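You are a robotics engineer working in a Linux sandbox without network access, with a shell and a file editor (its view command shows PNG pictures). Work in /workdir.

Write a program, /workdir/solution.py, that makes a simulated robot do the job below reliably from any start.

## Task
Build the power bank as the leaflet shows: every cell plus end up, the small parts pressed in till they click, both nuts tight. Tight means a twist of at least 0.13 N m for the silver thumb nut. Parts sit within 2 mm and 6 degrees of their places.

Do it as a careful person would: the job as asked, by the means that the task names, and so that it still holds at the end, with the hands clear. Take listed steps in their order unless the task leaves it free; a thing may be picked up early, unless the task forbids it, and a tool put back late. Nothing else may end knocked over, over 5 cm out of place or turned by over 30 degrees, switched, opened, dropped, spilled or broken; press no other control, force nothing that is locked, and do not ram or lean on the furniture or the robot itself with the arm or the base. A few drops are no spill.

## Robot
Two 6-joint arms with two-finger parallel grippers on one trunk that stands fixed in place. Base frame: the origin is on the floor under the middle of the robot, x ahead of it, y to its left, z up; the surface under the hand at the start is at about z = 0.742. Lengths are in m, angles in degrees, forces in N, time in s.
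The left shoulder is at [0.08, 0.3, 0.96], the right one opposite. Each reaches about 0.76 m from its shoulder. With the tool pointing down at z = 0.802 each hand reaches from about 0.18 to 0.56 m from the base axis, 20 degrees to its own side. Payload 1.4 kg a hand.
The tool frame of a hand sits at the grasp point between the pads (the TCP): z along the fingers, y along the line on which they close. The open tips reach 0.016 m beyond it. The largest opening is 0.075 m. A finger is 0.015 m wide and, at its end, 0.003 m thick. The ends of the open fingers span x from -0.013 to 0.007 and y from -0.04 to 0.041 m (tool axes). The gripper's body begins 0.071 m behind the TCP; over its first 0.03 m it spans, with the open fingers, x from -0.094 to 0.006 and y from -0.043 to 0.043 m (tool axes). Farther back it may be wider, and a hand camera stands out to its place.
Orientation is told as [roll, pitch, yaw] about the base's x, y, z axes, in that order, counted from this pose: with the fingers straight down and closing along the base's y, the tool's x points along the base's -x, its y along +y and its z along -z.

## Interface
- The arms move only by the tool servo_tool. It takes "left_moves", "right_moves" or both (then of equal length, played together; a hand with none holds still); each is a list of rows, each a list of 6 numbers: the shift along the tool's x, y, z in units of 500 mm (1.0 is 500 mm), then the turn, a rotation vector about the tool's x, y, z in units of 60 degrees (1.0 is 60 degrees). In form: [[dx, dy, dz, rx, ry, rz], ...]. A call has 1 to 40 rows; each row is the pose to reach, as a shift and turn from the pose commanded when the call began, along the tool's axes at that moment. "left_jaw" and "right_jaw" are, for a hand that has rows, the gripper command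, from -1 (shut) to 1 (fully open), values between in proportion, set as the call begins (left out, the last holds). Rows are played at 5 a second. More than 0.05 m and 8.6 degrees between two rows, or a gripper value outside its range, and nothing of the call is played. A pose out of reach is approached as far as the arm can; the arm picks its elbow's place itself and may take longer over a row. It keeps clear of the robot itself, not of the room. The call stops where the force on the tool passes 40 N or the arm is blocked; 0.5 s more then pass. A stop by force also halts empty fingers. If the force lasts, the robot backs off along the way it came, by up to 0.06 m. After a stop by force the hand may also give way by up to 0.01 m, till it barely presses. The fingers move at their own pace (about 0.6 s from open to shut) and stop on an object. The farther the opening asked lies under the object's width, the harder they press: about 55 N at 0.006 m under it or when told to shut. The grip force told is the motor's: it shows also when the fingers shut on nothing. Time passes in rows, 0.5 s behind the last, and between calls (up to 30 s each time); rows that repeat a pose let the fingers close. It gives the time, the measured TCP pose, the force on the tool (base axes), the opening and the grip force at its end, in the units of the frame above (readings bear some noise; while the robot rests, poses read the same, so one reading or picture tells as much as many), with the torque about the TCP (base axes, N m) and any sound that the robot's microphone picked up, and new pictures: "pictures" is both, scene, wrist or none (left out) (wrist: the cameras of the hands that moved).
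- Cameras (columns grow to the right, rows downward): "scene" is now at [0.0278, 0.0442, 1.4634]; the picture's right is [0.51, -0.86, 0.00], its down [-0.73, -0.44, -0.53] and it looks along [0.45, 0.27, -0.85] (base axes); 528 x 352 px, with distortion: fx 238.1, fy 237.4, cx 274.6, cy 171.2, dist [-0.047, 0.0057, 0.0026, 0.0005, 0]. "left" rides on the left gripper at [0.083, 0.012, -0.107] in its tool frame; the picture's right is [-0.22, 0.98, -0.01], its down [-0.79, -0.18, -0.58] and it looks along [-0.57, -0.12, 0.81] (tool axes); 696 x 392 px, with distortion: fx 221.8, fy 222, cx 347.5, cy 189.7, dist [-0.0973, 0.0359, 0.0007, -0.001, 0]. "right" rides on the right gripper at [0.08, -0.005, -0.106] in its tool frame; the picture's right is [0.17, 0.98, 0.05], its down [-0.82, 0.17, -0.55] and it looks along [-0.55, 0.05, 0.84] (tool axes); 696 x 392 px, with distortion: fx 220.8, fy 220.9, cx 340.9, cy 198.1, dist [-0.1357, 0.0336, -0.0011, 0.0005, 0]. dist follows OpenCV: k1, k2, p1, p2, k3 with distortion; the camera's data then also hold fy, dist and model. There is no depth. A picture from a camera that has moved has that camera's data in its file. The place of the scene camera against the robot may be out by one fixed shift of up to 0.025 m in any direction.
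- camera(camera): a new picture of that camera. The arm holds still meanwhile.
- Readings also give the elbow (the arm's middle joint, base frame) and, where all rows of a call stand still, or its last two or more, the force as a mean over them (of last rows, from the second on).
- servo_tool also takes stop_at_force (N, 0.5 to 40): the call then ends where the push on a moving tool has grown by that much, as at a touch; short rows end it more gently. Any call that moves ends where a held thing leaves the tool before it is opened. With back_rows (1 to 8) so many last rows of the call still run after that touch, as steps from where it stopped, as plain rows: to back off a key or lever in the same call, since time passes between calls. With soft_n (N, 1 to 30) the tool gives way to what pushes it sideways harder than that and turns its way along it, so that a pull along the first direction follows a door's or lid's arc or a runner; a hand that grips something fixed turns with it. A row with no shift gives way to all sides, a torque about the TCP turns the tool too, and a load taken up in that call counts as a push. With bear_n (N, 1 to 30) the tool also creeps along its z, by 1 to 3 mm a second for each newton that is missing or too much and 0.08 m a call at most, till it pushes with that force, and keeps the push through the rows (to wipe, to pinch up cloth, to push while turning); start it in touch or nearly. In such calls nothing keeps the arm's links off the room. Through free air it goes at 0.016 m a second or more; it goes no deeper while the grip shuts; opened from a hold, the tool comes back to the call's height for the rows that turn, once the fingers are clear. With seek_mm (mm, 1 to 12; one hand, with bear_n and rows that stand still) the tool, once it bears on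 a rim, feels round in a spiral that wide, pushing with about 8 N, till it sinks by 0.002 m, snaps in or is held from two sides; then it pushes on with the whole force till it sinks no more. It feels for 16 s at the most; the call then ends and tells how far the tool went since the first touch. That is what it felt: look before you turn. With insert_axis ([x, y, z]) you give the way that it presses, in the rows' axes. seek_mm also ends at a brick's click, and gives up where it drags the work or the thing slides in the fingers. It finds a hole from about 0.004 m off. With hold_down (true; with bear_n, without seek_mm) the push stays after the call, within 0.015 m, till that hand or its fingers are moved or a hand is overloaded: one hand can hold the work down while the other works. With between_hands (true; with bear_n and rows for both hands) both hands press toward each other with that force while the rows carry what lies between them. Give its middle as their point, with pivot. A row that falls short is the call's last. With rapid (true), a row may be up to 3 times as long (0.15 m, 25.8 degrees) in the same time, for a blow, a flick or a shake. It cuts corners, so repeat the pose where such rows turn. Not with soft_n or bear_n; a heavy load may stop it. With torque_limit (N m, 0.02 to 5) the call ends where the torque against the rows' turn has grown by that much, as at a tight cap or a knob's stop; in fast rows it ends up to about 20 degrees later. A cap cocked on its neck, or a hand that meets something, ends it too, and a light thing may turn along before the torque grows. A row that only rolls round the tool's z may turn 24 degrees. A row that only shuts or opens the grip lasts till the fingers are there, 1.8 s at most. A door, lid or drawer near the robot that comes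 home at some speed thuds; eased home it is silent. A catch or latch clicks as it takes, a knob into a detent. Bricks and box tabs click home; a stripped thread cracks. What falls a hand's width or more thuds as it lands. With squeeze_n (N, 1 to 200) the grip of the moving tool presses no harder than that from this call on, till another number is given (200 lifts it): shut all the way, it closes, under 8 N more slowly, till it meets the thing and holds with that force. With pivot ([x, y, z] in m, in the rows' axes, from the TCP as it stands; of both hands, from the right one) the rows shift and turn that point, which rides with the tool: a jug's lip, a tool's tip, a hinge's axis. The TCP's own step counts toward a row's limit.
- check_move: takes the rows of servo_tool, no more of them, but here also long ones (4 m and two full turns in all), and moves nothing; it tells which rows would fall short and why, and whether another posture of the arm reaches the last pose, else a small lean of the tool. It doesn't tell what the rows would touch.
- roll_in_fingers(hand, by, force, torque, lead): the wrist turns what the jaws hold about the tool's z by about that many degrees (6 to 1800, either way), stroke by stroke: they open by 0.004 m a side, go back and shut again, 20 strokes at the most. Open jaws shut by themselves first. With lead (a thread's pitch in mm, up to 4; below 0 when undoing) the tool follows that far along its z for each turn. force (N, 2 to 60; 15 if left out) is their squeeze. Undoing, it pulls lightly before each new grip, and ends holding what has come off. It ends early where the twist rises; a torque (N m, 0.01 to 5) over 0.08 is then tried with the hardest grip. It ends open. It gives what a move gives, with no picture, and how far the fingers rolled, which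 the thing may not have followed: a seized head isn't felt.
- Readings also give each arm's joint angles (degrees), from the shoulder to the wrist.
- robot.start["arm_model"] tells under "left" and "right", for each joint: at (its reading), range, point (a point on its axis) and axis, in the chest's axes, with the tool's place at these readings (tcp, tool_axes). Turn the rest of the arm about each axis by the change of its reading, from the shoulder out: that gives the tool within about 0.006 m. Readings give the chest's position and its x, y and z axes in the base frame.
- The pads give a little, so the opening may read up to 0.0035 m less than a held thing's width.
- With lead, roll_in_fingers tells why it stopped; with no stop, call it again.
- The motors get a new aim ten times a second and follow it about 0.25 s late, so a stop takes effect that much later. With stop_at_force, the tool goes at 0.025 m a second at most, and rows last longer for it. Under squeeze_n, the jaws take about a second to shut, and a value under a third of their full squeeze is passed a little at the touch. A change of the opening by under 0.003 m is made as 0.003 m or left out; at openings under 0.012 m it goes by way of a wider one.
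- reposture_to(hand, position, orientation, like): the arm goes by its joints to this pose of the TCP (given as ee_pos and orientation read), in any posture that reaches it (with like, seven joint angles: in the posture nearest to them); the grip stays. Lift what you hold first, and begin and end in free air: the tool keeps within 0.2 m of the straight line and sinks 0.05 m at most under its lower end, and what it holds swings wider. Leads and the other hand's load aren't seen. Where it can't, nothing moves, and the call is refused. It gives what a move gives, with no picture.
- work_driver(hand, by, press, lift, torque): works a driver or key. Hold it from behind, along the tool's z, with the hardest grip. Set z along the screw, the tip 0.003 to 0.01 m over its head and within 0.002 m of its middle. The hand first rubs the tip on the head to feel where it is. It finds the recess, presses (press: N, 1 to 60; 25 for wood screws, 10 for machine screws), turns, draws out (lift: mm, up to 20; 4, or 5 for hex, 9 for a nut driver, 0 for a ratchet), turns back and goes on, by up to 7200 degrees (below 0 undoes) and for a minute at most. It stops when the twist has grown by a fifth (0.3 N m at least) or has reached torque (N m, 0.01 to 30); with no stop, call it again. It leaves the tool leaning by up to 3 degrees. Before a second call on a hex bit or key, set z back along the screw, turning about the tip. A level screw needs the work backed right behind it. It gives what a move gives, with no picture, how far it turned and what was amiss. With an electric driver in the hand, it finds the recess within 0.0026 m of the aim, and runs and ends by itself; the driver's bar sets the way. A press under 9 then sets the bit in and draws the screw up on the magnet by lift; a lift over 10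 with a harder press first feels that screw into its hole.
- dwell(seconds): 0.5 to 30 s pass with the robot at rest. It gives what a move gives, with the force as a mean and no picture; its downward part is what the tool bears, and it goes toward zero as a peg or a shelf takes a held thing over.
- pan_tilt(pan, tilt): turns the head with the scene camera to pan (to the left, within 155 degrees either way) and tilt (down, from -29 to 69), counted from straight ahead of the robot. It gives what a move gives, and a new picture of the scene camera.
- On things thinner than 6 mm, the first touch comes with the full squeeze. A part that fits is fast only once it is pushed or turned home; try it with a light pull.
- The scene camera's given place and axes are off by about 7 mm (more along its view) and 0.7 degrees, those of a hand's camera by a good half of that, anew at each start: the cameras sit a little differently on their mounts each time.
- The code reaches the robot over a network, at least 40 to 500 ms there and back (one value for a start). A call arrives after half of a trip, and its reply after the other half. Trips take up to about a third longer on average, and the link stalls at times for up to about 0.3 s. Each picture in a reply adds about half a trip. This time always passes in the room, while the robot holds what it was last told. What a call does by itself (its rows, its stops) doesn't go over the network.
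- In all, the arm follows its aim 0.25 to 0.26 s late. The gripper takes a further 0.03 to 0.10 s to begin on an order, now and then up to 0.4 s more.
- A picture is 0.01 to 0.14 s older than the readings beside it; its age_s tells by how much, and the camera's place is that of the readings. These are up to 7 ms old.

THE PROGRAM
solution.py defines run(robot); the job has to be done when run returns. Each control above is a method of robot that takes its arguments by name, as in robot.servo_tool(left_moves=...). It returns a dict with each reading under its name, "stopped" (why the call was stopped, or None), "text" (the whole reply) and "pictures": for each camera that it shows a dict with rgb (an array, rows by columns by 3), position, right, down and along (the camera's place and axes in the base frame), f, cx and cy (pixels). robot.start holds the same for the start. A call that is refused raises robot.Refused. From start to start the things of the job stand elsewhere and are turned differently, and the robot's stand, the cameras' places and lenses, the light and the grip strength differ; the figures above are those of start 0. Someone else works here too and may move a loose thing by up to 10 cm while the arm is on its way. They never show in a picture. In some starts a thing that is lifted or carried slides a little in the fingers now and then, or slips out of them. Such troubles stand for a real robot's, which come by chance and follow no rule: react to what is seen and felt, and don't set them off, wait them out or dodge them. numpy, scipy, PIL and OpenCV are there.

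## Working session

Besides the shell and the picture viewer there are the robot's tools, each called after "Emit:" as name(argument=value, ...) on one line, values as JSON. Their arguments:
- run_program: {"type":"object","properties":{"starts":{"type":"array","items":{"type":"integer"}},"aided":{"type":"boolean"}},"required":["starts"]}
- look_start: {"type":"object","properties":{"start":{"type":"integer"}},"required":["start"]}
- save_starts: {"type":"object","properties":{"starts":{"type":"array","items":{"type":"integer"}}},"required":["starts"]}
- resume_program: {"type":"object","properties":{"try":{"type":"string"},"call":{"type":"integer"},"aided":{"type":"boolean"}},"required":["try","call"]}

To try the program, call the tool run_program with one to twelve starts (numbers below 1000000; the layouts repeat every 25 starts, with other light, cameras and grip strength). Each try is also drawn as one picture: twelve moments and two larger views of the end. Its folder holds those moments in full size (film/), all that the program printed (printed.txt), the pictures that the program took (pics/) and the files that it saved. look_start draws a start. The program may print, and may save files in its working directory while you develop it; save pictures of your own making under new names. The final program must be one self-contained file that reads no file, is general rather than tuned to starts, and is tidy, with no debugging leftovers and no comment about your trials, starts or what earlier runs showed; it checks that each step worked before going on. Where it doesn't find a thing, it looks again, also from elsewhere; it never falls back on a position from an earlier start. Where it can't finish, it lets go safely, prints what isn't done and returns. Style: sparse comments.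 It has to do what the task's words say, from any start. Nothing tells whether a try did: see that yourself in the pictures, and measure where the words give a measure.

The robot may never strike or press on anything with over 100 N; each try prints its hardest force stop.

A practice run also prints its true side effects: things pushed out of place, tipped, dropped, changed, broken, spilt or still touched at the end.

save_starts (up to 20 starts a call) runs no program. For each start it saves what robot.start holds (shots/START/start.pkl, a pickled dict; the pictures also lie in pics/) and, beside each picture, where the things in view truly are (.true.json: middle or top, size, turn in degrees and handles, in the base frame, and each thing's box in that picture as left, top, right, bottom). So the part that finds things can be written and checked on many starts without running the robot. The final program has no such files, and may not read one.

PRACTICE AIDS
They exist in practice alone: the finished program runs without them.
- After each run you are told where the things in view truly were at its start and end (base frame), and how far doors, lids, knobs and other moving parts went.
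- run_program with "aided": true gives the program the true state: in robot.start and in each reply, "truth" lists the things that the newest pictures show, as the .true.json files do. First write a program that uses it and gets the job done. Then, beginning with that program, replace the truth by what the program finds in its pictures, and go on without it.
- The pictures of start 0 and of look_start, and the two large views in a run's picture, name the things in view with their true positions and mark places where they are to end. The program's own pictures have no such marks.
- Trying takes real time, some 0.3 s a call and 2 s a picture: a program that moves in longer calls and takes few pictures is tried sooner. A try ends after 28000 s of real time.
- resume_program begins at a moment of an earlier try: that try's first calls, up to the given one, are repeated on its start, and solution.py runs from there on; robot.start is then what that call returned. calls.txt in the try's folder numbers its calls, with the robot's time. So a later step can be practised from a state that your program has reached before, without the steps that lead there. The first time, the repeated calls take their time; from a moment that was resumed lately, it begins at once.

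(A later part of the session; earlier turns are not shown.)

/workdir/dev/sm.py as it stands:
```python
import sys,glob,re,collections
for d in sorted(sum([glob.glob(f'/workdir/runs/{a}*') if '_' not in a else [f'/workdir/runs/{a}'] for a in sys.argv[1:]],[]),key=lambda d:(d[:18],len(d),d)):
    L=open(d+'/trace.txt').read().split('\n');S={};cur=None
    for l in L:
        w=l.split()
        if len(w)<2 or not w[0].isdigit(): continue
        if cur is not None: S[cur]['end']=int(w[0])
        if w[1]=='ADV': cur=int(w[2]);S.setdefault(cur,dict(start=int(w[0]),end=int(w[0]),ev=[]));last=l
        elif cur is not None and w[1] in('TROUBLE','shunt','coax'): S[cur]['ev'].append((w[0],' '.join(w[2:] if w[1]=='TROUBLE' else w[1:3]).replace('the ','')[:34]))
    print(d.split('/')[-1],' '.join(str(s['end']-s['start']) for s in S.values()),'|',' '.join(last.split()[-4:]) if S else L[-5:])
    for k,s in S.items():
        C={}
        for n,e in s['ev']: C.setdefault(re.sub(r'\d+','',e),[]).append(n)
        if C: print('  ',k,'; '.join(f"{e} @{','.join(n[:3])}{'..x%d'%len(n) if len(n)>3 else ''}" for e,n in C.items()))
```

Emit:
run_program(starts=[204,205,206,217,219,222,223,200,209,211,213,214], aided=true)

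```text
start 204: the program ran to its end; ended at 1564 s after 516 calls; force stops 0; side effects: none; picture: runs/048_start204/film.png
truly, at the start (base frame, m): pink round cell middle [0.6, 0.214, 0.782], turned -169.0 degrees; pink round cell middle [0.651, -0.011, 0.782], turned 152.0 degrees; pink round cell middle [0.482, 0.115, 0.787], turned 6.0 degrees; pink round cell middle [0.481, 0.064, 0.787], turned 17.0 degrees; green round cell middle [0.533, 0.114, 0.787], turned -135.0 degrees; green round cell middle [0.531, 0.012, 0.787], turned -148.0 degrees; green round cell middle [0.433, 0.228, 0.782], turned 53.0 degrees; green round cell middle [0.48, 0.013, 0.787], turned -75.0 degrees; teal case sleeve middle [0.727, 0.078, 0.784], turned -124.0 degrees; yellow contact plate middle [0.572, -0.308, 0.762], turned 95.0 degrees; black top plate middle [0.604, -0.107, 0.764], turned 94.0 degrees; blue charge board middle [0.507, -0.258, 0.762], turned -109.0 degrees; white port block middle [0.303, -0.194, 0.757], turned -57.0 degrees; square lamp chip middle [0.468, -0.391, 0.762], turned 81.0 degrees; silver thumb nut middle [0.503, -0.367, 0.759], turned -155.0 degrees; silver thumb nut middle [0.353, -0.388, 0.756], turned 53.0 degrees
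truly, at the end (base frame, m): pink round cell middle [0.513, -0.112, 0.794], turned 112.0 degrees; pink round cell middle [0.507, -0.133, 0.794], turned 149.0 degrees; pink round cell middle [0.518, -0.091, 0.794], turned 42.0 degrees; pink round cell middle [0.524, -0.07, 0.794], turned 42.0 degrees; green round cell middle [0.492, -0.107, 0.794], turned 136.0 degrees; green round cell middle [0.498, -0.086, 0.794], turned -161.0 degrees; green round cell middle [0.502, 0.371, 0.758], turned 79.0 degrees; green round cell middle [0.503, -0.065, 0.794], turned -71.0 degrees; teal case sleeve middle [0.727, 0.078, 0.784], turned -124.0 degrees; yellow contact plate middle [0.572, -0.308, 0.762], turned 95.0 degrees; black top plate middle [0.604, -0.107, 0.764], turned 94.0 degrees; blue charge board middle [0.507, -0.258, 0.762], turned -109.0 degrees; white port block middle [0.303, -0.194, 0.757], turned -57.0 degrees; square lamp chip middle [0.468, -0.391, 0.762], turned 81.0 degrees; silver thumb nut middle [0.503, -0.367, 0.759], turned -155.0 degrees; silver thumb nut middle [0.353, -0.388, 0.756], turned 53.0 degrees
FAIL 7 green cell the left arm finds no free way

start 205: the program ran to its end; ended at 2520 s after 889 calls; force stops 0; side effects: pb board is still touched; picture: runs/048_start205/film.png
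truly, at the start (base frame, m): pink round cell middle [0.484, 0.38, 0.768], turned 66.0 degrees; pink round cell middle [0.53, 0.388, 0.768], turned -63.0 degrees; pink round cell middle [0.545, 0.295, 0.768], turned 139.0 degrees; pink round cell middle [0.491, 0.334, 0.768], turned 60.0 degrees; green round cell middle [0.538, 0.341, 0.768], turned -35.0 degrees; green round cell middle [0.523, 0.434, 0.768], turned 24.0 degrees; green round cell middle [0.322, 0.285, 0.763], turned -8.0 degrees; green round cell middle [0.499, 0.287, 0.768], turned 37.0 degrees; teal case sleeve middle [0.621, 0.351, 0.765], turned 104.0 degrees; yellow contact plate middle [0.704, -0.018, 0.746], turned -93.0 degrees; black top plate middle [0.671, 0.168, 0.746], turned -70.0 degrees; blue charge board middle [0.63, -0.017, 0.746], turned 122.0 degrees; white port block middle [0.426, 0.042, 0.74], turned -10.0 degrees; square lamp chip middle [0.665, -0.142, 0.746], turned -74.0 degrees; silver thumb nut middle [0.538, 0.223, 0.74], turned 80.0 degrees; silver thumb nut middle [0.54, -0.015, 0.743], turned -93.0 degrees
truly, at the end (base frame, m): pink round cell middle [0.551, 0.107, 0.774], turned 0.0 degrees; pink round cell middle [0.539, 0.166, 0.774], turned 80.0 degrees; green round cell middle [0.524, 0.142, 0.774], turned -131.0 degrees; green round cell middle [0.528, 0.123, 0.774], turned -91.0 degrees; green round cell middle [0.519, 0.162, 0.774], turned -135.0 degrees; green round cell middle [0.532, 0.103, 0.774], turned 68.0 degrees; teal case sleeve middle [0.621, 0.351, 0.765], turned 104.0 degrees; yellow contact plate middle [0.535, 0.135, 0.808], turned -78.0 degrees; black top plate middle [0.671, 0.168, 0.746], turned -70.0 degrees; blue charge board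 middle [0.304, -0.344, 0.986], turned 171.0 degrees; white port block middle [0.426, 0.042, 0.74], turned -10.0 degrees; square lamp chip middle [0.66, -0.141, 0.746], turned -74.0 degrees; silver thumb nut middle [0.538, 0.223, 0.74], turned 80.0 degrees; silver thumb nut middle [0.536, -0.014, 0.743], turned -93.0 degrees; white lamp dome middle [0.543, -0.158, 0.741], turned -116.0 degrees; red push button middle [0.652, 0.071, 0.739], turned -2.0 degrees
FAIL 9 charge board the charge board was not what it seemed

start 206: the program ran to its end; ended at 2771 s after 955 calls; force stops 0; side effects: none; picture: runs/048_start206/film.png
truly, at the start (base frame, m): pink round cell middle [0.478, 0.394, 0.781], turned 12.0 degrees; pink round cell middle [0.431, 0.395, 0.781], turned 27.0 degrees; pink round cell middle [0.429, 0.301, 0.781], turned 78.0 degrees; pink round cell middle [0.461, 0.194, 0.776], turned -85.0 degrees; green round cell middle [0.477, 0.347, 0.781], turned -38.0 degrees; green round cell middle [0.43, 0.348, 0.781], turned 71.0 degrees; green round cell middle [0.476, 0.301, 0.781], turned 63.0 degrees; green round cell middle [0.476, 0.254, 0.781], turned 156.0 degrees; teal case sleeve middle [0.593, 0.325, 0.779], turned 98.0 degrees; yellow contact plate middle [0.686, -0.089, 0.761], turned 102.0 degrees; black top plate middle [0.651, 0.104, 0.761], turned 100.0 degrees; blue charge board middle [0.608, -0.073, 0.761], turned 85.0 degrees; white port block middle [0.417, -0.034, 0.753], turned -38.0 degrees; silver thumb nut middle [0.438, 0.091, 0.752], turned 61.0 degrees; silver thumb nut middle [0.761, -0.055, 0.752], turned 102.0 degrees; white lamp dome middle [0.483, -0.131, 0.755], turned 29.0 degrees
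truly, at the end (base frame, m): teal case sleeve middle [0.534, 0.086, 0.801], turned 102.0 degrees; yellow contact plate middle [0.534, 0.086, 0.821], turned -79.0 degrees; black top plate middle [0.651, 0.104, 0.761], turned 100.0 degrees; blue charge board middle [0.534, 0.086, 0.825], turned -78.0 degrees; white port block middle [0.539, 0.064, 0.832], turned -78.0 degrees; square lamp chip middle [0.534, 0.088, 0.828], turned 103.0 degrees; silver thumb nut middle [0.438, 0.091, 0.752], turned 61.0 degrees; silver thumb nut middle [0.761, -0.055, 0.752], turned 102.0 degrees; white lamp dome middle [0.483, -0.131, 0.755], turned 29.0 degrees; red push button middle [0.457, 0.023, 0.753], turned 60.0 degrees; wooden cell block middle [0.45, 0.324, 0.754], turned -92.0 degrees; new phone screen middle [0.631, -0.295, 0.759], turned -169.0 degrees; gold phone body middle [0.649, -0.39, 0.762], turned -169.0 degrees; grey parts mat middle [0.649, -0.39, 0.752], turned -79.0 degrees
FAIL 13 top plate no hand can take the top plate

start 217: the program ran to its end; ended at 4377 s after 1687 calls; force stops 0; side effects: none; picture: runs/048_start217/film.png
truly, at the start (base frame, m): pink round cell middle [0.699, -0.08, 0.772], turned -155.0 degrees; pink round cell middle [0.588, -0.01, 0.777], turned -159.0 degrees; pink round cell middle [0.655, -0.017, 0.777], turned -176.0 degrees; pink round cell middle [0.523, -0.091, 0.772], turned 3.0 degrees; green round cell middle [0.626, 0.02, 0.777], turned -43.0 degrees; green round cell middle [0.485, -0.061, 0.772], turned 107.0 degrees; green round cell middle [0.745, 0.113, 0.772], turned -13.0 degrees; green round cell middle [0.618, -0.047, 0.777], turned 144.0 degrees; teal case sleeve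 middle [0.447, 0.044, 0.774], turned 177.0 degrees; yellow contact plate middle [0.436, -0.395, 0.756], turned 58.0 degrees; black top plate middle [0.556, -0.244, 0.756], turned -139.0 degrees; blue charge board middle [0.402, -0.321, 0.756], turned 70.0 degrees; white port block middle [0.439, -0.534, 0.748], turned 163.0 degrees; square lamp chip middle [0.312, -0.43, 0.756], turned -104.0 degrees; silver thumb nut middle [0.381, -0.139, 0.747], turned 174.0 degrees; silver thumb nut middle [0.387, -0.215, 0.747], turned 54.0 degrees
truly, at the end (base frame, m): teal case sleeve middle [0.48, -0.174, 0.797], turned -130.0 degrees; black top plate middle [0.479, -0.175, 0.833], turned -130.0 degrees; white port block middle [0.465, -0.192, 0.829], turned -129.0 degrees; silver thumb nut middle [0.509, -0.138, 0.842], turned 122.0 degrees; silver thumb nut middle [0.45, -0.21, 0.842], turned 138.0 degrees; white lamp dome middle [0.481, -0.173, 0.839], turned -103.0 degrees; red push button middle [0.495, -0.155, 0.837], turned -120.0 degrees; new phone screen middle [0.266, -0.576, 0.755], turned 83.0 degrees; blue parts mat middle [0.375, -0.372, 0.747], turned -131.0 degrees; gold phone body middle [0.179, -0.567, 0.757], turned 83.0 degrees; grey parts mat middle [0.179, -0.567, 0.747], turned 173.0 degrees; black rubber bed middle [0.083, -0.556, 0.756], turned 83.0 degrees; black cell base middle [0.48, -0.174, 0.796], turned -129.0 degrees; small blue mat middle [0.55, -0.244, 0.747], turned -145.0 degrees
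built 18

start 219: the program ran to its end; ended at 2492 s after 827 calls; force stops 1, the hardest at 40 N; side effects: none; picture: runs/048_start219/film.png
truly, at the start (base frame, m): pink round cell middle [0.573, 0.448, 0.763], turned 47.0 degrees; pink round cell middle [0.387, 0.525, 0.768], turned 100.0 degrees; pink round cell middle [0.397, 0.478, 0.768], turned 87.0 degrees; pink round cell middle [0.554, 0.355, 0.763], turned 158.0 degrees; green round cell middle [0.443, 0.489, 0.768], turned 23.0 degrees; green round cell middle [0.454, 0.442, 0.768], turned -125.0 degrees; green round cell middle [0.464, 0.396, 0.768], turned -146.0 degrees; green round cell middle [0.407, 0.432, 0.768], turned 60.0 degrees; teal case sleeve middle [0.321, 0.302, 0.766], turned 98.0 degrees; yellow contact plate middle [0.617, 0.058, 0.747], turned 104.0 degrees; black top plate middle [0.588, 0.242, 0.747], turned -75.0 degrees; blue charge board middle [0.55, 0.077, 0.747], turned -73.0 degrees; white port block middle [0.691, 0.053, 0.741], turned 101.0 degrees; square lamp chip middle [0.561, -0.061, 0.747], turned 64.0 degrees; silver thumb nut middle [0.393, 0.189, 0.739], turned -169.0 degrees; silver thumb nut middle [0.413, 0.08, 0.739], turned 23.0 degrees
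truly, at the end (base frame, m): pink round cell middle [0.509, 0.218, 0.775], turned 87.0 degrees; pink round cell middle [0.504, 0.277, 0.775], turned -31.0 degrees; pink round cell middle [0.508, 0.237, 0.775], turned 151.0 degrees; pink round cell middle [0.506, 0.258, 0.775], turned 61.0 degrees; green round cell middle [0.484, 0.276, 0.775], turned 54.0 degrees; green round cell middle [0.488, 0.236, 0.775], turned -136.0 degrees; green round cell middle [0.486, 0.256, 0.775], turned -176.0 degrees; green round cell middle [0.489, 0.216, 0.775], turned 67.0 degrees; teal case sleeve middle [0.321, 0.302, 0.766], turned 98.0 degrees; yellow contact plate middle [0.496, 0.246, 0.808], turned -86.0 degrees; black top plate middle [0.588, 0.242, 0.747], turned -75.0 degrees; blue charge board middle [0.496, 0.246, 0.812], turned -86.0 degrees; white port block middle [0.67, 0.093, 0.74], turned 26.0 degrees; square lamp chip middle [0.496, 0.248, 0.815], turned 3.0 degrees; silver thumb nut middle [0.393, 0.189, 0.739], turned -169.0 degrees; silver thumb nut middle [0.413, 0.08, 0.739], turned 23.0 degrees
FAIL 11 port block the port block was not caught well

start 222: the program ran to its end; ended at 4101 s after 1553 calls; force stops 0; side effects: none; picture: runs/048_start222/film.png
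truly, at the start (base frame, m): pink round cell middle [0.66, 0.33, 0.771], turned 110.0 degrees; pink round cell middle [0.467, 0.235, 0.777], turned -125.0 degrees; pink round cell middle [0.493, 0.282, 0.777], turned 165.0 degrees; pink round cell middle [0.363, 0.131, 0.771], turned -22.0 degrees; green round cell middle [0.539, 0.256, 0.777], turned 59.0 degrees; green round cell middle [0.572, 0.176, 0.771], turned 151.0 degrees; green round cell middle [0.338, 0.341, 0.771], turned -3.0 degrees; green round cell middle [0.513, 0.209, 0.777], turned -124.0 degrees; teal case sleeve middle [0.651, 0.232, 0.774], turned 53.0 degrees; yellow contact plate middle [0.517, -0.185, 0.75], turned -110.0 degrees; black top plate middle [0.616, 0.057, 0.752], turned -96.0 degrees; blue charge board middle [0.468, -0.131, 0.75], turned -104.0 degrees; white port block middle [0.385, -0.015, 0.745], turned -44.0 degrees; square lamp chip middle [0.416, -0.248, 0.75], turned -143.0 degrees; silver thumb nut middle [0.439, -0.12, 0.747], turned -68.0 degrees; silver thumb nut middle [0.306, -0.237, 0.744], turned -47.0 degrees
truly, at the end (base frame, m): teal case sleeve middle [0.47, 0.044, 0.799], turned -103.0 degrees; black top plate middle [0.47, 0.043, 0.84], turned -103.0 degrees; blue charge board middle [0.469, 0.045, 0.826], turned -102.0 degrees; white port block middle [0.464, 0.02, 0.835], turned 77.0 degrees; silver thumb nut middle [0.458, -0.007, 0.85], turned 10.0 degrees; silver thumb nut middle [0.481, 0.095, 0.85], turned -24.0 degrees; white lamp dome middle [0.47, 0.045, 0.846], turned 179.0 degrees; red push button middle [0.476, 0.07, 0.844], turned -21.0 degrees; gold phone body middle [0.382, -0.44, 0.752], turned 145.0 degrees; new phone screen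 middle [0.431, -0.37, 0.75], turned 145.0 degrees; grey parts mat middle [0.382, -0.44, 0.742], turned -125.0 degrees; black rubber bed middle [0.333, -0.511, 0.75], turned 145.0 degrees; wooden cell block middle [0.489, 0.246, 0.746], turned -120.0 degrees; blue parts mat middle [0.46, -0.183, 0.742], turned -111.0 degrees
built 18

start 223: the program ran to its end; ended at 3768 s after 1346 calls; force stops 0; side effects: pb base tipped; picture: runs/048_start223/film.png
truly, at the start (base frame, m): pink round cell middle [0.457, 0.419, 0.781], turned -36.0 degrees; pink round cell middle [0.502, 0.436, 0.781], turned -38.0 degrees; pink round cell middle [0.474, 0.373, 0.781], turned -105.0 degrees; pink round cell middle [0.537, 0.345, 0.781], turned -87.0 degrees; green round cell middle [0.509, 0.282, 0.781], turned 118.0 degrees; green round cell middle [0.451, 0.209, 0.777], turned 60.0 degrees; green round cell middle [0.52, 0.391, 0.781], turned -79.0 degrees; green round cell middle [0.357, 0.238, 0.777], turned -91.0 degrees; teal case sleeve middle [0.661, 0.301, 0.779], turned -100.0 degrees; yellow contact plate middle [0.639, -0.079, 0.759], turned -69.0 degrees; black top plate middle [0.681, 0.142, 0.758], turned 75.0 degrees; blue charge board middle [0.571, -0.051, 0.759], turned 115.0 degrees; white port block middle [0.438, 0.088, 0.752], turned -24.0 degrees; square lamp chip middle [0.573, -0.191, 0.759], turned -64.0 degrees; silver thumb nut middle [0.727, -0.187, 0.751], turned 13.0 degrees; silver thumb nut middle [0.473, -0.01, 0.751], turned 171.0 degrees
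truly, at the end (base frame, m): teal case sleeve middle [0.549, -0.009, 0.808], turned -88.0 degrees; black top plate middle [0.535, -0.044, 0.806], turned 94.0 degrees; blue charge board middle [0.538, -0.037, 0.806], turned 88.0 degrees; white port block middle [0.536, -0.042, 0.782], turned -97.0 degrees; square lamp chip middle [0.483, -0.043, 0.748], turned -29.0 degrees; silver thumb nut middle [0.51, -0.081, 0.758], turned -114.0 degrees; silver thumb nut middle [0.532, -0.055, 0.854], turned -21.0 degrees; white lamp dome middle [0.444, -0.241, 0.754], turned -45.0 degrees; red push button middle [0.364, -0.119, 0.752], turned 65.0 degrees; wooden cell block middle [0.498, 0.36, 0.753], turned -68.0 degrees; gold phone body middle [0.598, -0.375, 0.759], turned 180.0 degrees; new phone screen middle [0.599, -0.28, 0.757], turned 180.0 degrees; grey parts mat middle [0.598, -0.375, 0.75], turned -90.0 degrees; black rubber bed middle [0.598, -0.47, 0.757], turned 180.0 degrees
FAIL 15 nut stopped in row 6 (right hand): the arm was blocked (hand on something outside); the commanded pose is now the measured one

start 200: the program ran to its end; ended at 2079 s after 686 calls; force stops 0; side effects: none; picture: runs/048_start200/film.png
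truly, at the start (base frame, m): pink round cell middle [0.352, 0.479, 0.772], turned -164.0 degrees; pink round cell middle [0.628, 0.405, 0.772], turned -110.0 degrees; pink round cell middle [0.41, 0.459, 0.777], turned -52.0 degrees; pink round cell middle [0.336, 0.253, 0.772], turned -50.0 degrees; green round cell middle [0.456, 0.472, 0.777], turned -120.0 degrees; green round cell middle [0.527, 0.318, 0.772], turned 95.0 degrees; green round cell middle [0.273, 0.509, 0.772], turned 155.0 degrees; green round cell middle [0.423, 0.414, 0.777], turned -56.0 degrees; teal case sleeve middle [0.583, 0.472, 0.775], turned -2.0 degrees; yellow contact plate middle [0.574, 0.048, 0.756], turned -74.0 degrees; black top plate middle [0.616, 0.225, 0.755], turned -63.0 degrees; blue charge board middle [0.503, 0.068, 0.756], turned 88.0 degrees; white port block middle [0.703, 0.037, 0.749], turned -147.0 degrees; square lamp chip middle [0.522, -0.065, 0.756], turned 122.0 degrees; silver thumb nut middle [0.388, 0.141, 0.748], turned 63.0 degrees; silver thumb nut middle [0.366, 0.198, 0.748], turned -158.0 degrees
truly, at the end (base frame, m): pink round cell middle [0.47, 0.193, 0.784], turned -54.0 degrees; green round cell middle [0.446, 0.252, 0.784], turned -87.0 degrees; green round cell middle [0.447, 0.232, 0.784], turned 132.0 degrees; green round cell middle [0.45, 0.192, 0.784], turned 3.0 degrees; green round cell middle [0.448, 0.212, 0.784], turned 59.0 degrees; teal case sleeve middle [0.583, 0.472, 0.775], turned -2.0 degrees; yellow contact plate middle [0.458, 0.222, 0.817], turned -86.0 degrees; black top plate middle [0.607, 0.228, 0.755], turned -59.0 degrees; blue charge board middle [0.458, 0.222, 0.821], turned -86.0 degrees; white port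 block middle [0.693, 0.029, 0.749], turned 30.0 degrees; square lamp chip middle [0.458, 0.224, 0.824], turned 94.0 degrees; silver thumb nut middle [0.388, 0.141, 0.748], turned 63.0 degrees; silver thumb nut middle [0.366, 0.198, 0.748], turned -158.0 degrees; white lamp dome middle [0.553, -0.049, 0.754], turned -67.0 degrees; red push button middle [0.303, 0.05, 0.748], turned 33.0 degrees; black rubber bed middle [0.451, -0.325, 0.756], turned 133.0 degrees
FAIL 11 port block no hand can take the port block

start 209: the program ran to its end; ended at 6535 s after 2418 calls; force stops 0; side effects: pb base tipped; picture: runs/048_start209/film.png
truly, at the start (base frame, m): pink round cell middle [0.525, 0.222, 0.786], turned -123.0 degrees; pink round cell middle [0.469, 0.182, 0.786], turned -51.0 degrees; pink round cell middle [0.509, 0.126, 0.786], turned -77.0 degrees; pink round cell middle [0.461, 0.134, 0.786], turned -76.0 degrees; green round cell middle [0.485, 0.279, 0.786], turned -57.0 degrees; green round cell middle [0.477, 0.231, 0.786], turned -121.0 degrees; green round cell middle [0.534, 0.271, 0.786], turned -111.0 degrees; green round cell middle [0.517, 0.174, 0.786], turned -91.0 degrees; teal case sleeve middle [0.616, 0.159, 0.783], turned 69.0 degrees; yellow contact plate middle [0.601, -0.233, 0.764], turned -83.0 degrees; black top plate middle [0.639, -0.052, 0.763], turned 66.0 degrees; blue charge board middle [0.539, -0.188, 0.764], turned 92.0 degrees; white port block middle [0.305, -0.169, 0.756], turned -148.0 degrees; square lamp chip middle [0.506, -0.322, 0.764], turned 80.0 degrees; silver thumb nut middle [0.486, -0.334, 0.76], turned -35.0 degrees; silver thumb nut middle [0.402, -0.08, 0.755], turned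 -14.0 degrees
truly, at the end (base frame, m): teal case sleeve middle [0.601, -0.031, 0.789], turned -103.0 degrees; black top plate middle [0.637, -0.04, 0.787], turned -103.0 degrees; white port block middle [0.635, -0.062, 0.786], turned -103.0 degrees; square lamp chip middle [0.653, -0.041, 0.763], turned 76.0 degrees; silver thumb nut middle [0.657, 0.005, 0.786], turned 77.0 degrees; silver thumb nut middle [0.392, -0.023, 0.755], turned -107.0 degrees; white lamp dome middle [0.744, -0.281, 0.758], turned -161.0 degrees; red push button middle [0.585, -0.122, 0.757], turned 178.0 degrees; new phone screen middle [0.467, -0.398, 0.761], turned 166.0 degrees; gold phone body middle [0.445, -0.49, 0.764], turned 166.0 degrees; grey parts mat middle [0.445, -0.49, 0.754], turned -104.0 degrees; black rubber bed middle [0.422, -0.583, 0.762], turned 166.0 degrees; blue parts mat middle [0.536, -0.242, 0.755], turned -105.0 degrees; wooden cell block middle [0.483, 0.203, 0.757], turned -101.0 degrees
CAP 15

start 211: the program ran to its end; ended at 3601 s after 1445 calls; force stops 0; side effects: none; picture: runs/048_start211/film.png
truly, at the start (base frame, m): pink round cell middle [0.689, 0.167, 0.78], turned -104.0 degrees; pink round cell middle [0.565, 0.022, 0.785], turned -107.0 degrees; pink round cell middle [0.576, 0.092, 0.785], turned 159.0 degrees; pink round cell middle [0.474, -0.026, 0.78], turned -69.0 degrees; green round cell middle [0.605, 0.051, 0.785], turned 9.0 degrees; green round cell middle [0.396, -0.015, 0.78], turned -150.0 degrees; green round cell middle [0.58, 0.147, 0.78], turned 60.0 degrees; green round cell middle [0.461, 0.08, 0.78], turned 152.0 degrees; teal case sleeve middle [0.738, 0.045, 0.782],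 turned -139.0 degrees; yellow contact plate middle [0.431, -0.346, 0.762], turned -123.0 degrees; black top plate middle [0.564, -0.175, 0.761], turned -123.0 degrees; blue charge board middle [0.391, -0.292, 0.762], turned 44.0 degrees; white port block middle [0.323, -0.143, 0.755], turned 160.0 degrees; square lamp chip middle [0.328, -0.404, 0.762], turned 63.0 degrees; silver thumb nut middle [0.366, -0.418, 0.758], turned 72.0 degrees; silver thumb nut middle [0.375, -0.485, 0.754], turned 55.0 degrees
truly, at the end (base frame, m): teal case sleeve middle [0.46, -0.127, 0.806], turned -124.0 degrees; black top plate middle [0.459, -0.126, 0.844], turned -124.0 degrees; white port block middle [0.446, -0.147, 0.839], turned -124.0 degrees; silver thumb nut middle [0.487, -0.087, 0.853], turned -117.0 degrees; silver thumb nut middle [0.432, -0.167, 0.853], turned -177.0 degrees; white lamp dome middle [0.461, -0.124, 0.85], turned 76.0 degrees; red push button middle [0.474, -0.104, 0.848], turned 162.0 degrees; new phone screen middle [0.252, -0.454, 0.761], turned 152.0 degrees; blue parts mat middle [0.371, -0.341, 0.753], turned -120.0 degrees; gold phone body middle [0.208, -0.537, 0.763], turned 152.0 degrees; grey parts mat middle [0.208, -0.537, 0.753], turned -118.0 degrees; black rubber bed middle [0.163, -0.62, 0.762], turned 152.0 degrees; black cell base middle [0.46, -0.127, 0.804], turned -124.0 degrees; small blue mat middle [0.56, -0.179, 0.753], turned -143.0 degrees; wooden cell block middle [0.568, 0.058, 0.756], turned -143.0 degrees
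built 18

start 213: the program ran to its end; ended at 2517 s after 910 calls; force stops 0; side effects: none; picture: runs/048_start213/film.png
truly, at the start (base frame, m): pink round cell middle [0.555, 0.409, 0.78], turned -142.0 degrees; pink round cell middle [0.552, 0.356, 0.78], turned -157.0 degrees; pink round cell middle [0.351, 0.225, 0.775], turned 169.0 degrees; pink round cell middle [0.495, 0.252, 0.78], turned -30.0 degrees; green round cell middle [0.55, 0.303, 0.78], turned 85.0 degrees; green round cell middle [0.548, 0.25, 0.78], turned 73.0 degrees; green round cell middle [0.502, 0.412, 0.78], turned -107.0 degrees; green round cell middle [0.497, 0.305, 0.78], turned 165.0 degrees; teal case sleeve middle [0.631, 0.297, 0.778], turned 87.0 degrees; yellow contact plate middle [0.564, -0.115, 0.754], turned -81.0 degrees; black top plate middle [0.581, 0.091, 0.755], turned -84.0 degrees; blue charge board middle [0.496, -0.079, 0.754], turned 101.0 degrees; white port block middle [0.662, -0.046, 0.748], turned -173.0 degrees; square lamp chip middle [0.49, -0.222, 0.754], turned -93.0 degrees; silver thumb nut middle [0.336, -0.051, 0.747], turned -148.0 degrees; silver thumb nut middle [0.426, -0.073, 0.751], turned 12.0 degrees
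truly, at the end (base frame, m): teal case sleeve middle [0.47, 0.079, 0.803], turned -92.0 degrees; black top plate middle [0.47, 0.08, 0.843], turned -92.0 degrees; white port block middle [0.47, 0.054, 0.838], turned -92.0 degrees; silver thumb nut middle [0.469, 0.027, 0.853], turned 164.0 degrees; silver thumb nut middle [0.472, 0.131, 0.853], turned -22.0 degrees; white lamp dome middle [0.47, 0.082, 0.85], turned 86.0 degrees; red push button middle [0.471, 0.107, 0.848], turned 98.0 degrees; new phone screen middle [0.478, -0.309, 0.753], turned 178.0 degrees; gold phone body middle [0.474, -0.405, 0.756], turned 178.0 degrees; grey parts mat middle [0.474, -0.405, 0.746], turned -92.0 degrees; black rubber bed middle [0.471, -0.5, 0.754], turned 178.0 degrees; wooden cell block middle [0.521, 0.332, 0.749], turned -91.0 degrees; blue parts mat middle [0.504, -0.136, 0.746], turned -93.0 degrees; black cell base middle [0.47, 0.079, 0.801], turned -92.0 degrees
built 18

start 214: the program ran to its end; ended at 4533 s after 1661 calls; force stops 0; side effects: none; picture: runs/048_start214/film.png
truly, at the start (base frame, m): pink round cell middle [0.581, 0.306, 0.782], turned -80.0 degrees; pink round cell middle [0.564, 0.257, 0.782], turned 29.0 degrees; pink round cell middle [0.597, 0.354, 0.782], turned 14.0 degrees; pink round cell middle [0.532, 0.322, 0.782], turned 13.0 degrees; green round cell middle [0.499, 0.224, 0.782], turned -70.0 degrees; green round cell middle [0.584, 0.17, 0.777], turned 79.0 degrees; green round cell middle [0.378, 0.31, 0.777], turned -77.0 degrees; green round cell middle [0.455, 0.185, 0.777], turned -36.0 degrees; teal case sleeve middle [0.665, 0.334, 0.78], turned 79.0 degrees; yellow contact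 plate middle [0.575, -0.142, 0.758], turned -120.0 degrees; black top plate middle [0.653, 0.092, 0.757], turned -87.0 degrees; blue charge board middle [0.522, -0.082, 0.758], turned 56.0 degrees; white port block middle [0.387, 0.07, 0.751], turned -172.0 degrees; square lamp chip middle [0.473, -0.218, 0.758], turned 53.0 degrees; silver thumb nut middle [0.415, -0.008, 0.75], turned -80.0 degrees; silver thumb nut middle [0.349, 0.036, 0.75], turned 154.0 degrees
truly, at the end (base frame, m): teal case sleeve middle [0.507, 0.07, 0.804], turned -101.0 degrees; black top plate middle [0.507, 0.07, 0.843], turned -101.0 degrees; white port block middle [0.502, 0.046, 0.838], turned -101.0 degrees; silver thumb nut middle [0.498, 0.021, 0.853], turned 31.0 degrees; silver thumb nut middle [0.516, 0.12, 0.853], turned -103.0 degrees; white lamp dome middle [0.508, 0.072, 0.85], turned -46.0 degrees; red push button middle [0.512, 0.096, 0.847], turned -146.0 degrees; new phone screen middle [0.377, -0.338, 0.757], turned -141.0 degrees; gold phone body middle [0.433, -0.409, 0.759], turned -141.0 degrees; grey parts mat middle [0.433, -0.409, 0.749], turned -51.0 degrees; black rubber bed middle [0.49, -0.479, 0.758], turned -141.0 degrees; wooden cell block middle [0.544, 0.29, 0.752], turned -109.0 degrees; blue parts mat middle [0.514, -0.144, 0.749], turned -109.0 degrees
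built 18
```

```bash
cd /workdir; ls; ls tries 2>/dev/null | tail -20; python dev/sm.py 048 | cut -c1-220 | head -120
```

```text
dev
mont.py
pics
runs
shots
solution.py
src
start0
tab.py
v
048_start200 63 51 52 46 34 29 39 77 30 80 32 108 | t 1987 cpu 456
   9 stopped in row  (left hand): held @483; charge board was not caught well @496
   11 coax port @578,623,641..x5; port block was not what it seemed @599; no hand can take port block @615,619
048_start204 113 53 47 40 42 38 63 75 | t 1541 cpu 178
   7 green cell slipped out of fingers @451; coax green @470,480,491..x5; left arm finds no free way @472,482,493..x5
048_start205 102 33 67 51 79 60 56 73 171 152 | t 2473 cpu 456
   8 shunt charge @566; charge board was not caught well @585; coax contact @600; shunt contact @619,674; contact plate was not caught well @637; charge board was not what it seeme @655
   9 shunt charge @737,748; stopped in row  (right hand): hel @748; charge board is no longer where it @751; no hand can take charge board @812,817; charge board was not what it seeme @824,887
048_start206 58 55 44 46 51 37 50 44 89 66 40 208 100 22 | t 2724 cpu 464
   8 coax contact @430; shunt contact @448
   9 shunt charge @519; stopped in row  (left hand): held @553
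   11 shunt port @625,654,682..x5; port block was not caught well @636,666,694..x5; coax port @776
   12 sleeve was not caught well @845
   13 no hand can take top plate @933,939,945..x5
048_start209 73 63 59 43 67 59 62 74 51 36 41 37 180 74 246 1208 | t 6527 cpu 265
   7 green cell has moved @474
   8 contact plate has moved @547,558
   12 shunt sleeve @710; sleeve is no longer where it was @731
   13 shunt top @890
   15 right arm fell short @1642,1738,1818..x4; nut does not come tight @2416
048_start211 167 48 60 65 75 60 42 45 42 77 216 31 75 38 161 85 49 64 | t 3591 cpu 214
048_start213 69 37 40 40 50 41 37 29 33 41 32 32 68 30 92 87 56 51 | t 2498 cpu 164
048_start214 68 64 63 57 68 37 89 191 51 114 250 40 68 114 108 116 86 32 | t 4466 cpu 263
   9 charge board was not caught well @754; port block was not what it seemed @770; shunt charge @795
   13 top plate was not caught well @1224
048_start217 109 42 62 56 48 42 47 51 40 42 49 130 60 33 173 280 324 54 | t 4358 cpu 279
   0 pink cell slipped out of fingers @133
   11 shunt port @633; port block was not caught well @652
   16 button has moved @1312; button was not caught well @1503; shunt button @1521,1547
048_start219 69 72 45 55 33 41 39 52 42 140 49 145 | t 2435 cpu 376
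   9 charge board was not caught well @513,544,579
   11 no hand can take port block @682; coax port @691,706,723..x6; stopped in row  (left hand): forc @700; shunt port @779; port block was not caught well @794
048_start222 80 58 57 51 38 34 32 144 34 94 233 46 168 44 90 156 99 50 | t 4091 cpu 288
   7 green cell slipped out of fingers @408; shunt green @431,454
   15 shunt nut @1248,1284
048_start223 64 44 42 62 136 49 40 61 122 84 37 42 80 100 105 233 | t 3690 cpu 312
   8 contact plate was not caught well @563; coax contact @580; shunt contact @599
   9 shunt charge @665,676; charge board has moved @669
   13 coax top @908; shunt top @928
   15 coax nut @1113,1289,1325; nut has moved @1207; nut was not what it seemed @1214,1276,1308; nut slipped out of fingers @1256; stopped in row  (left hand): hel @1258; stopped in row  (right hand): arm @1343
```

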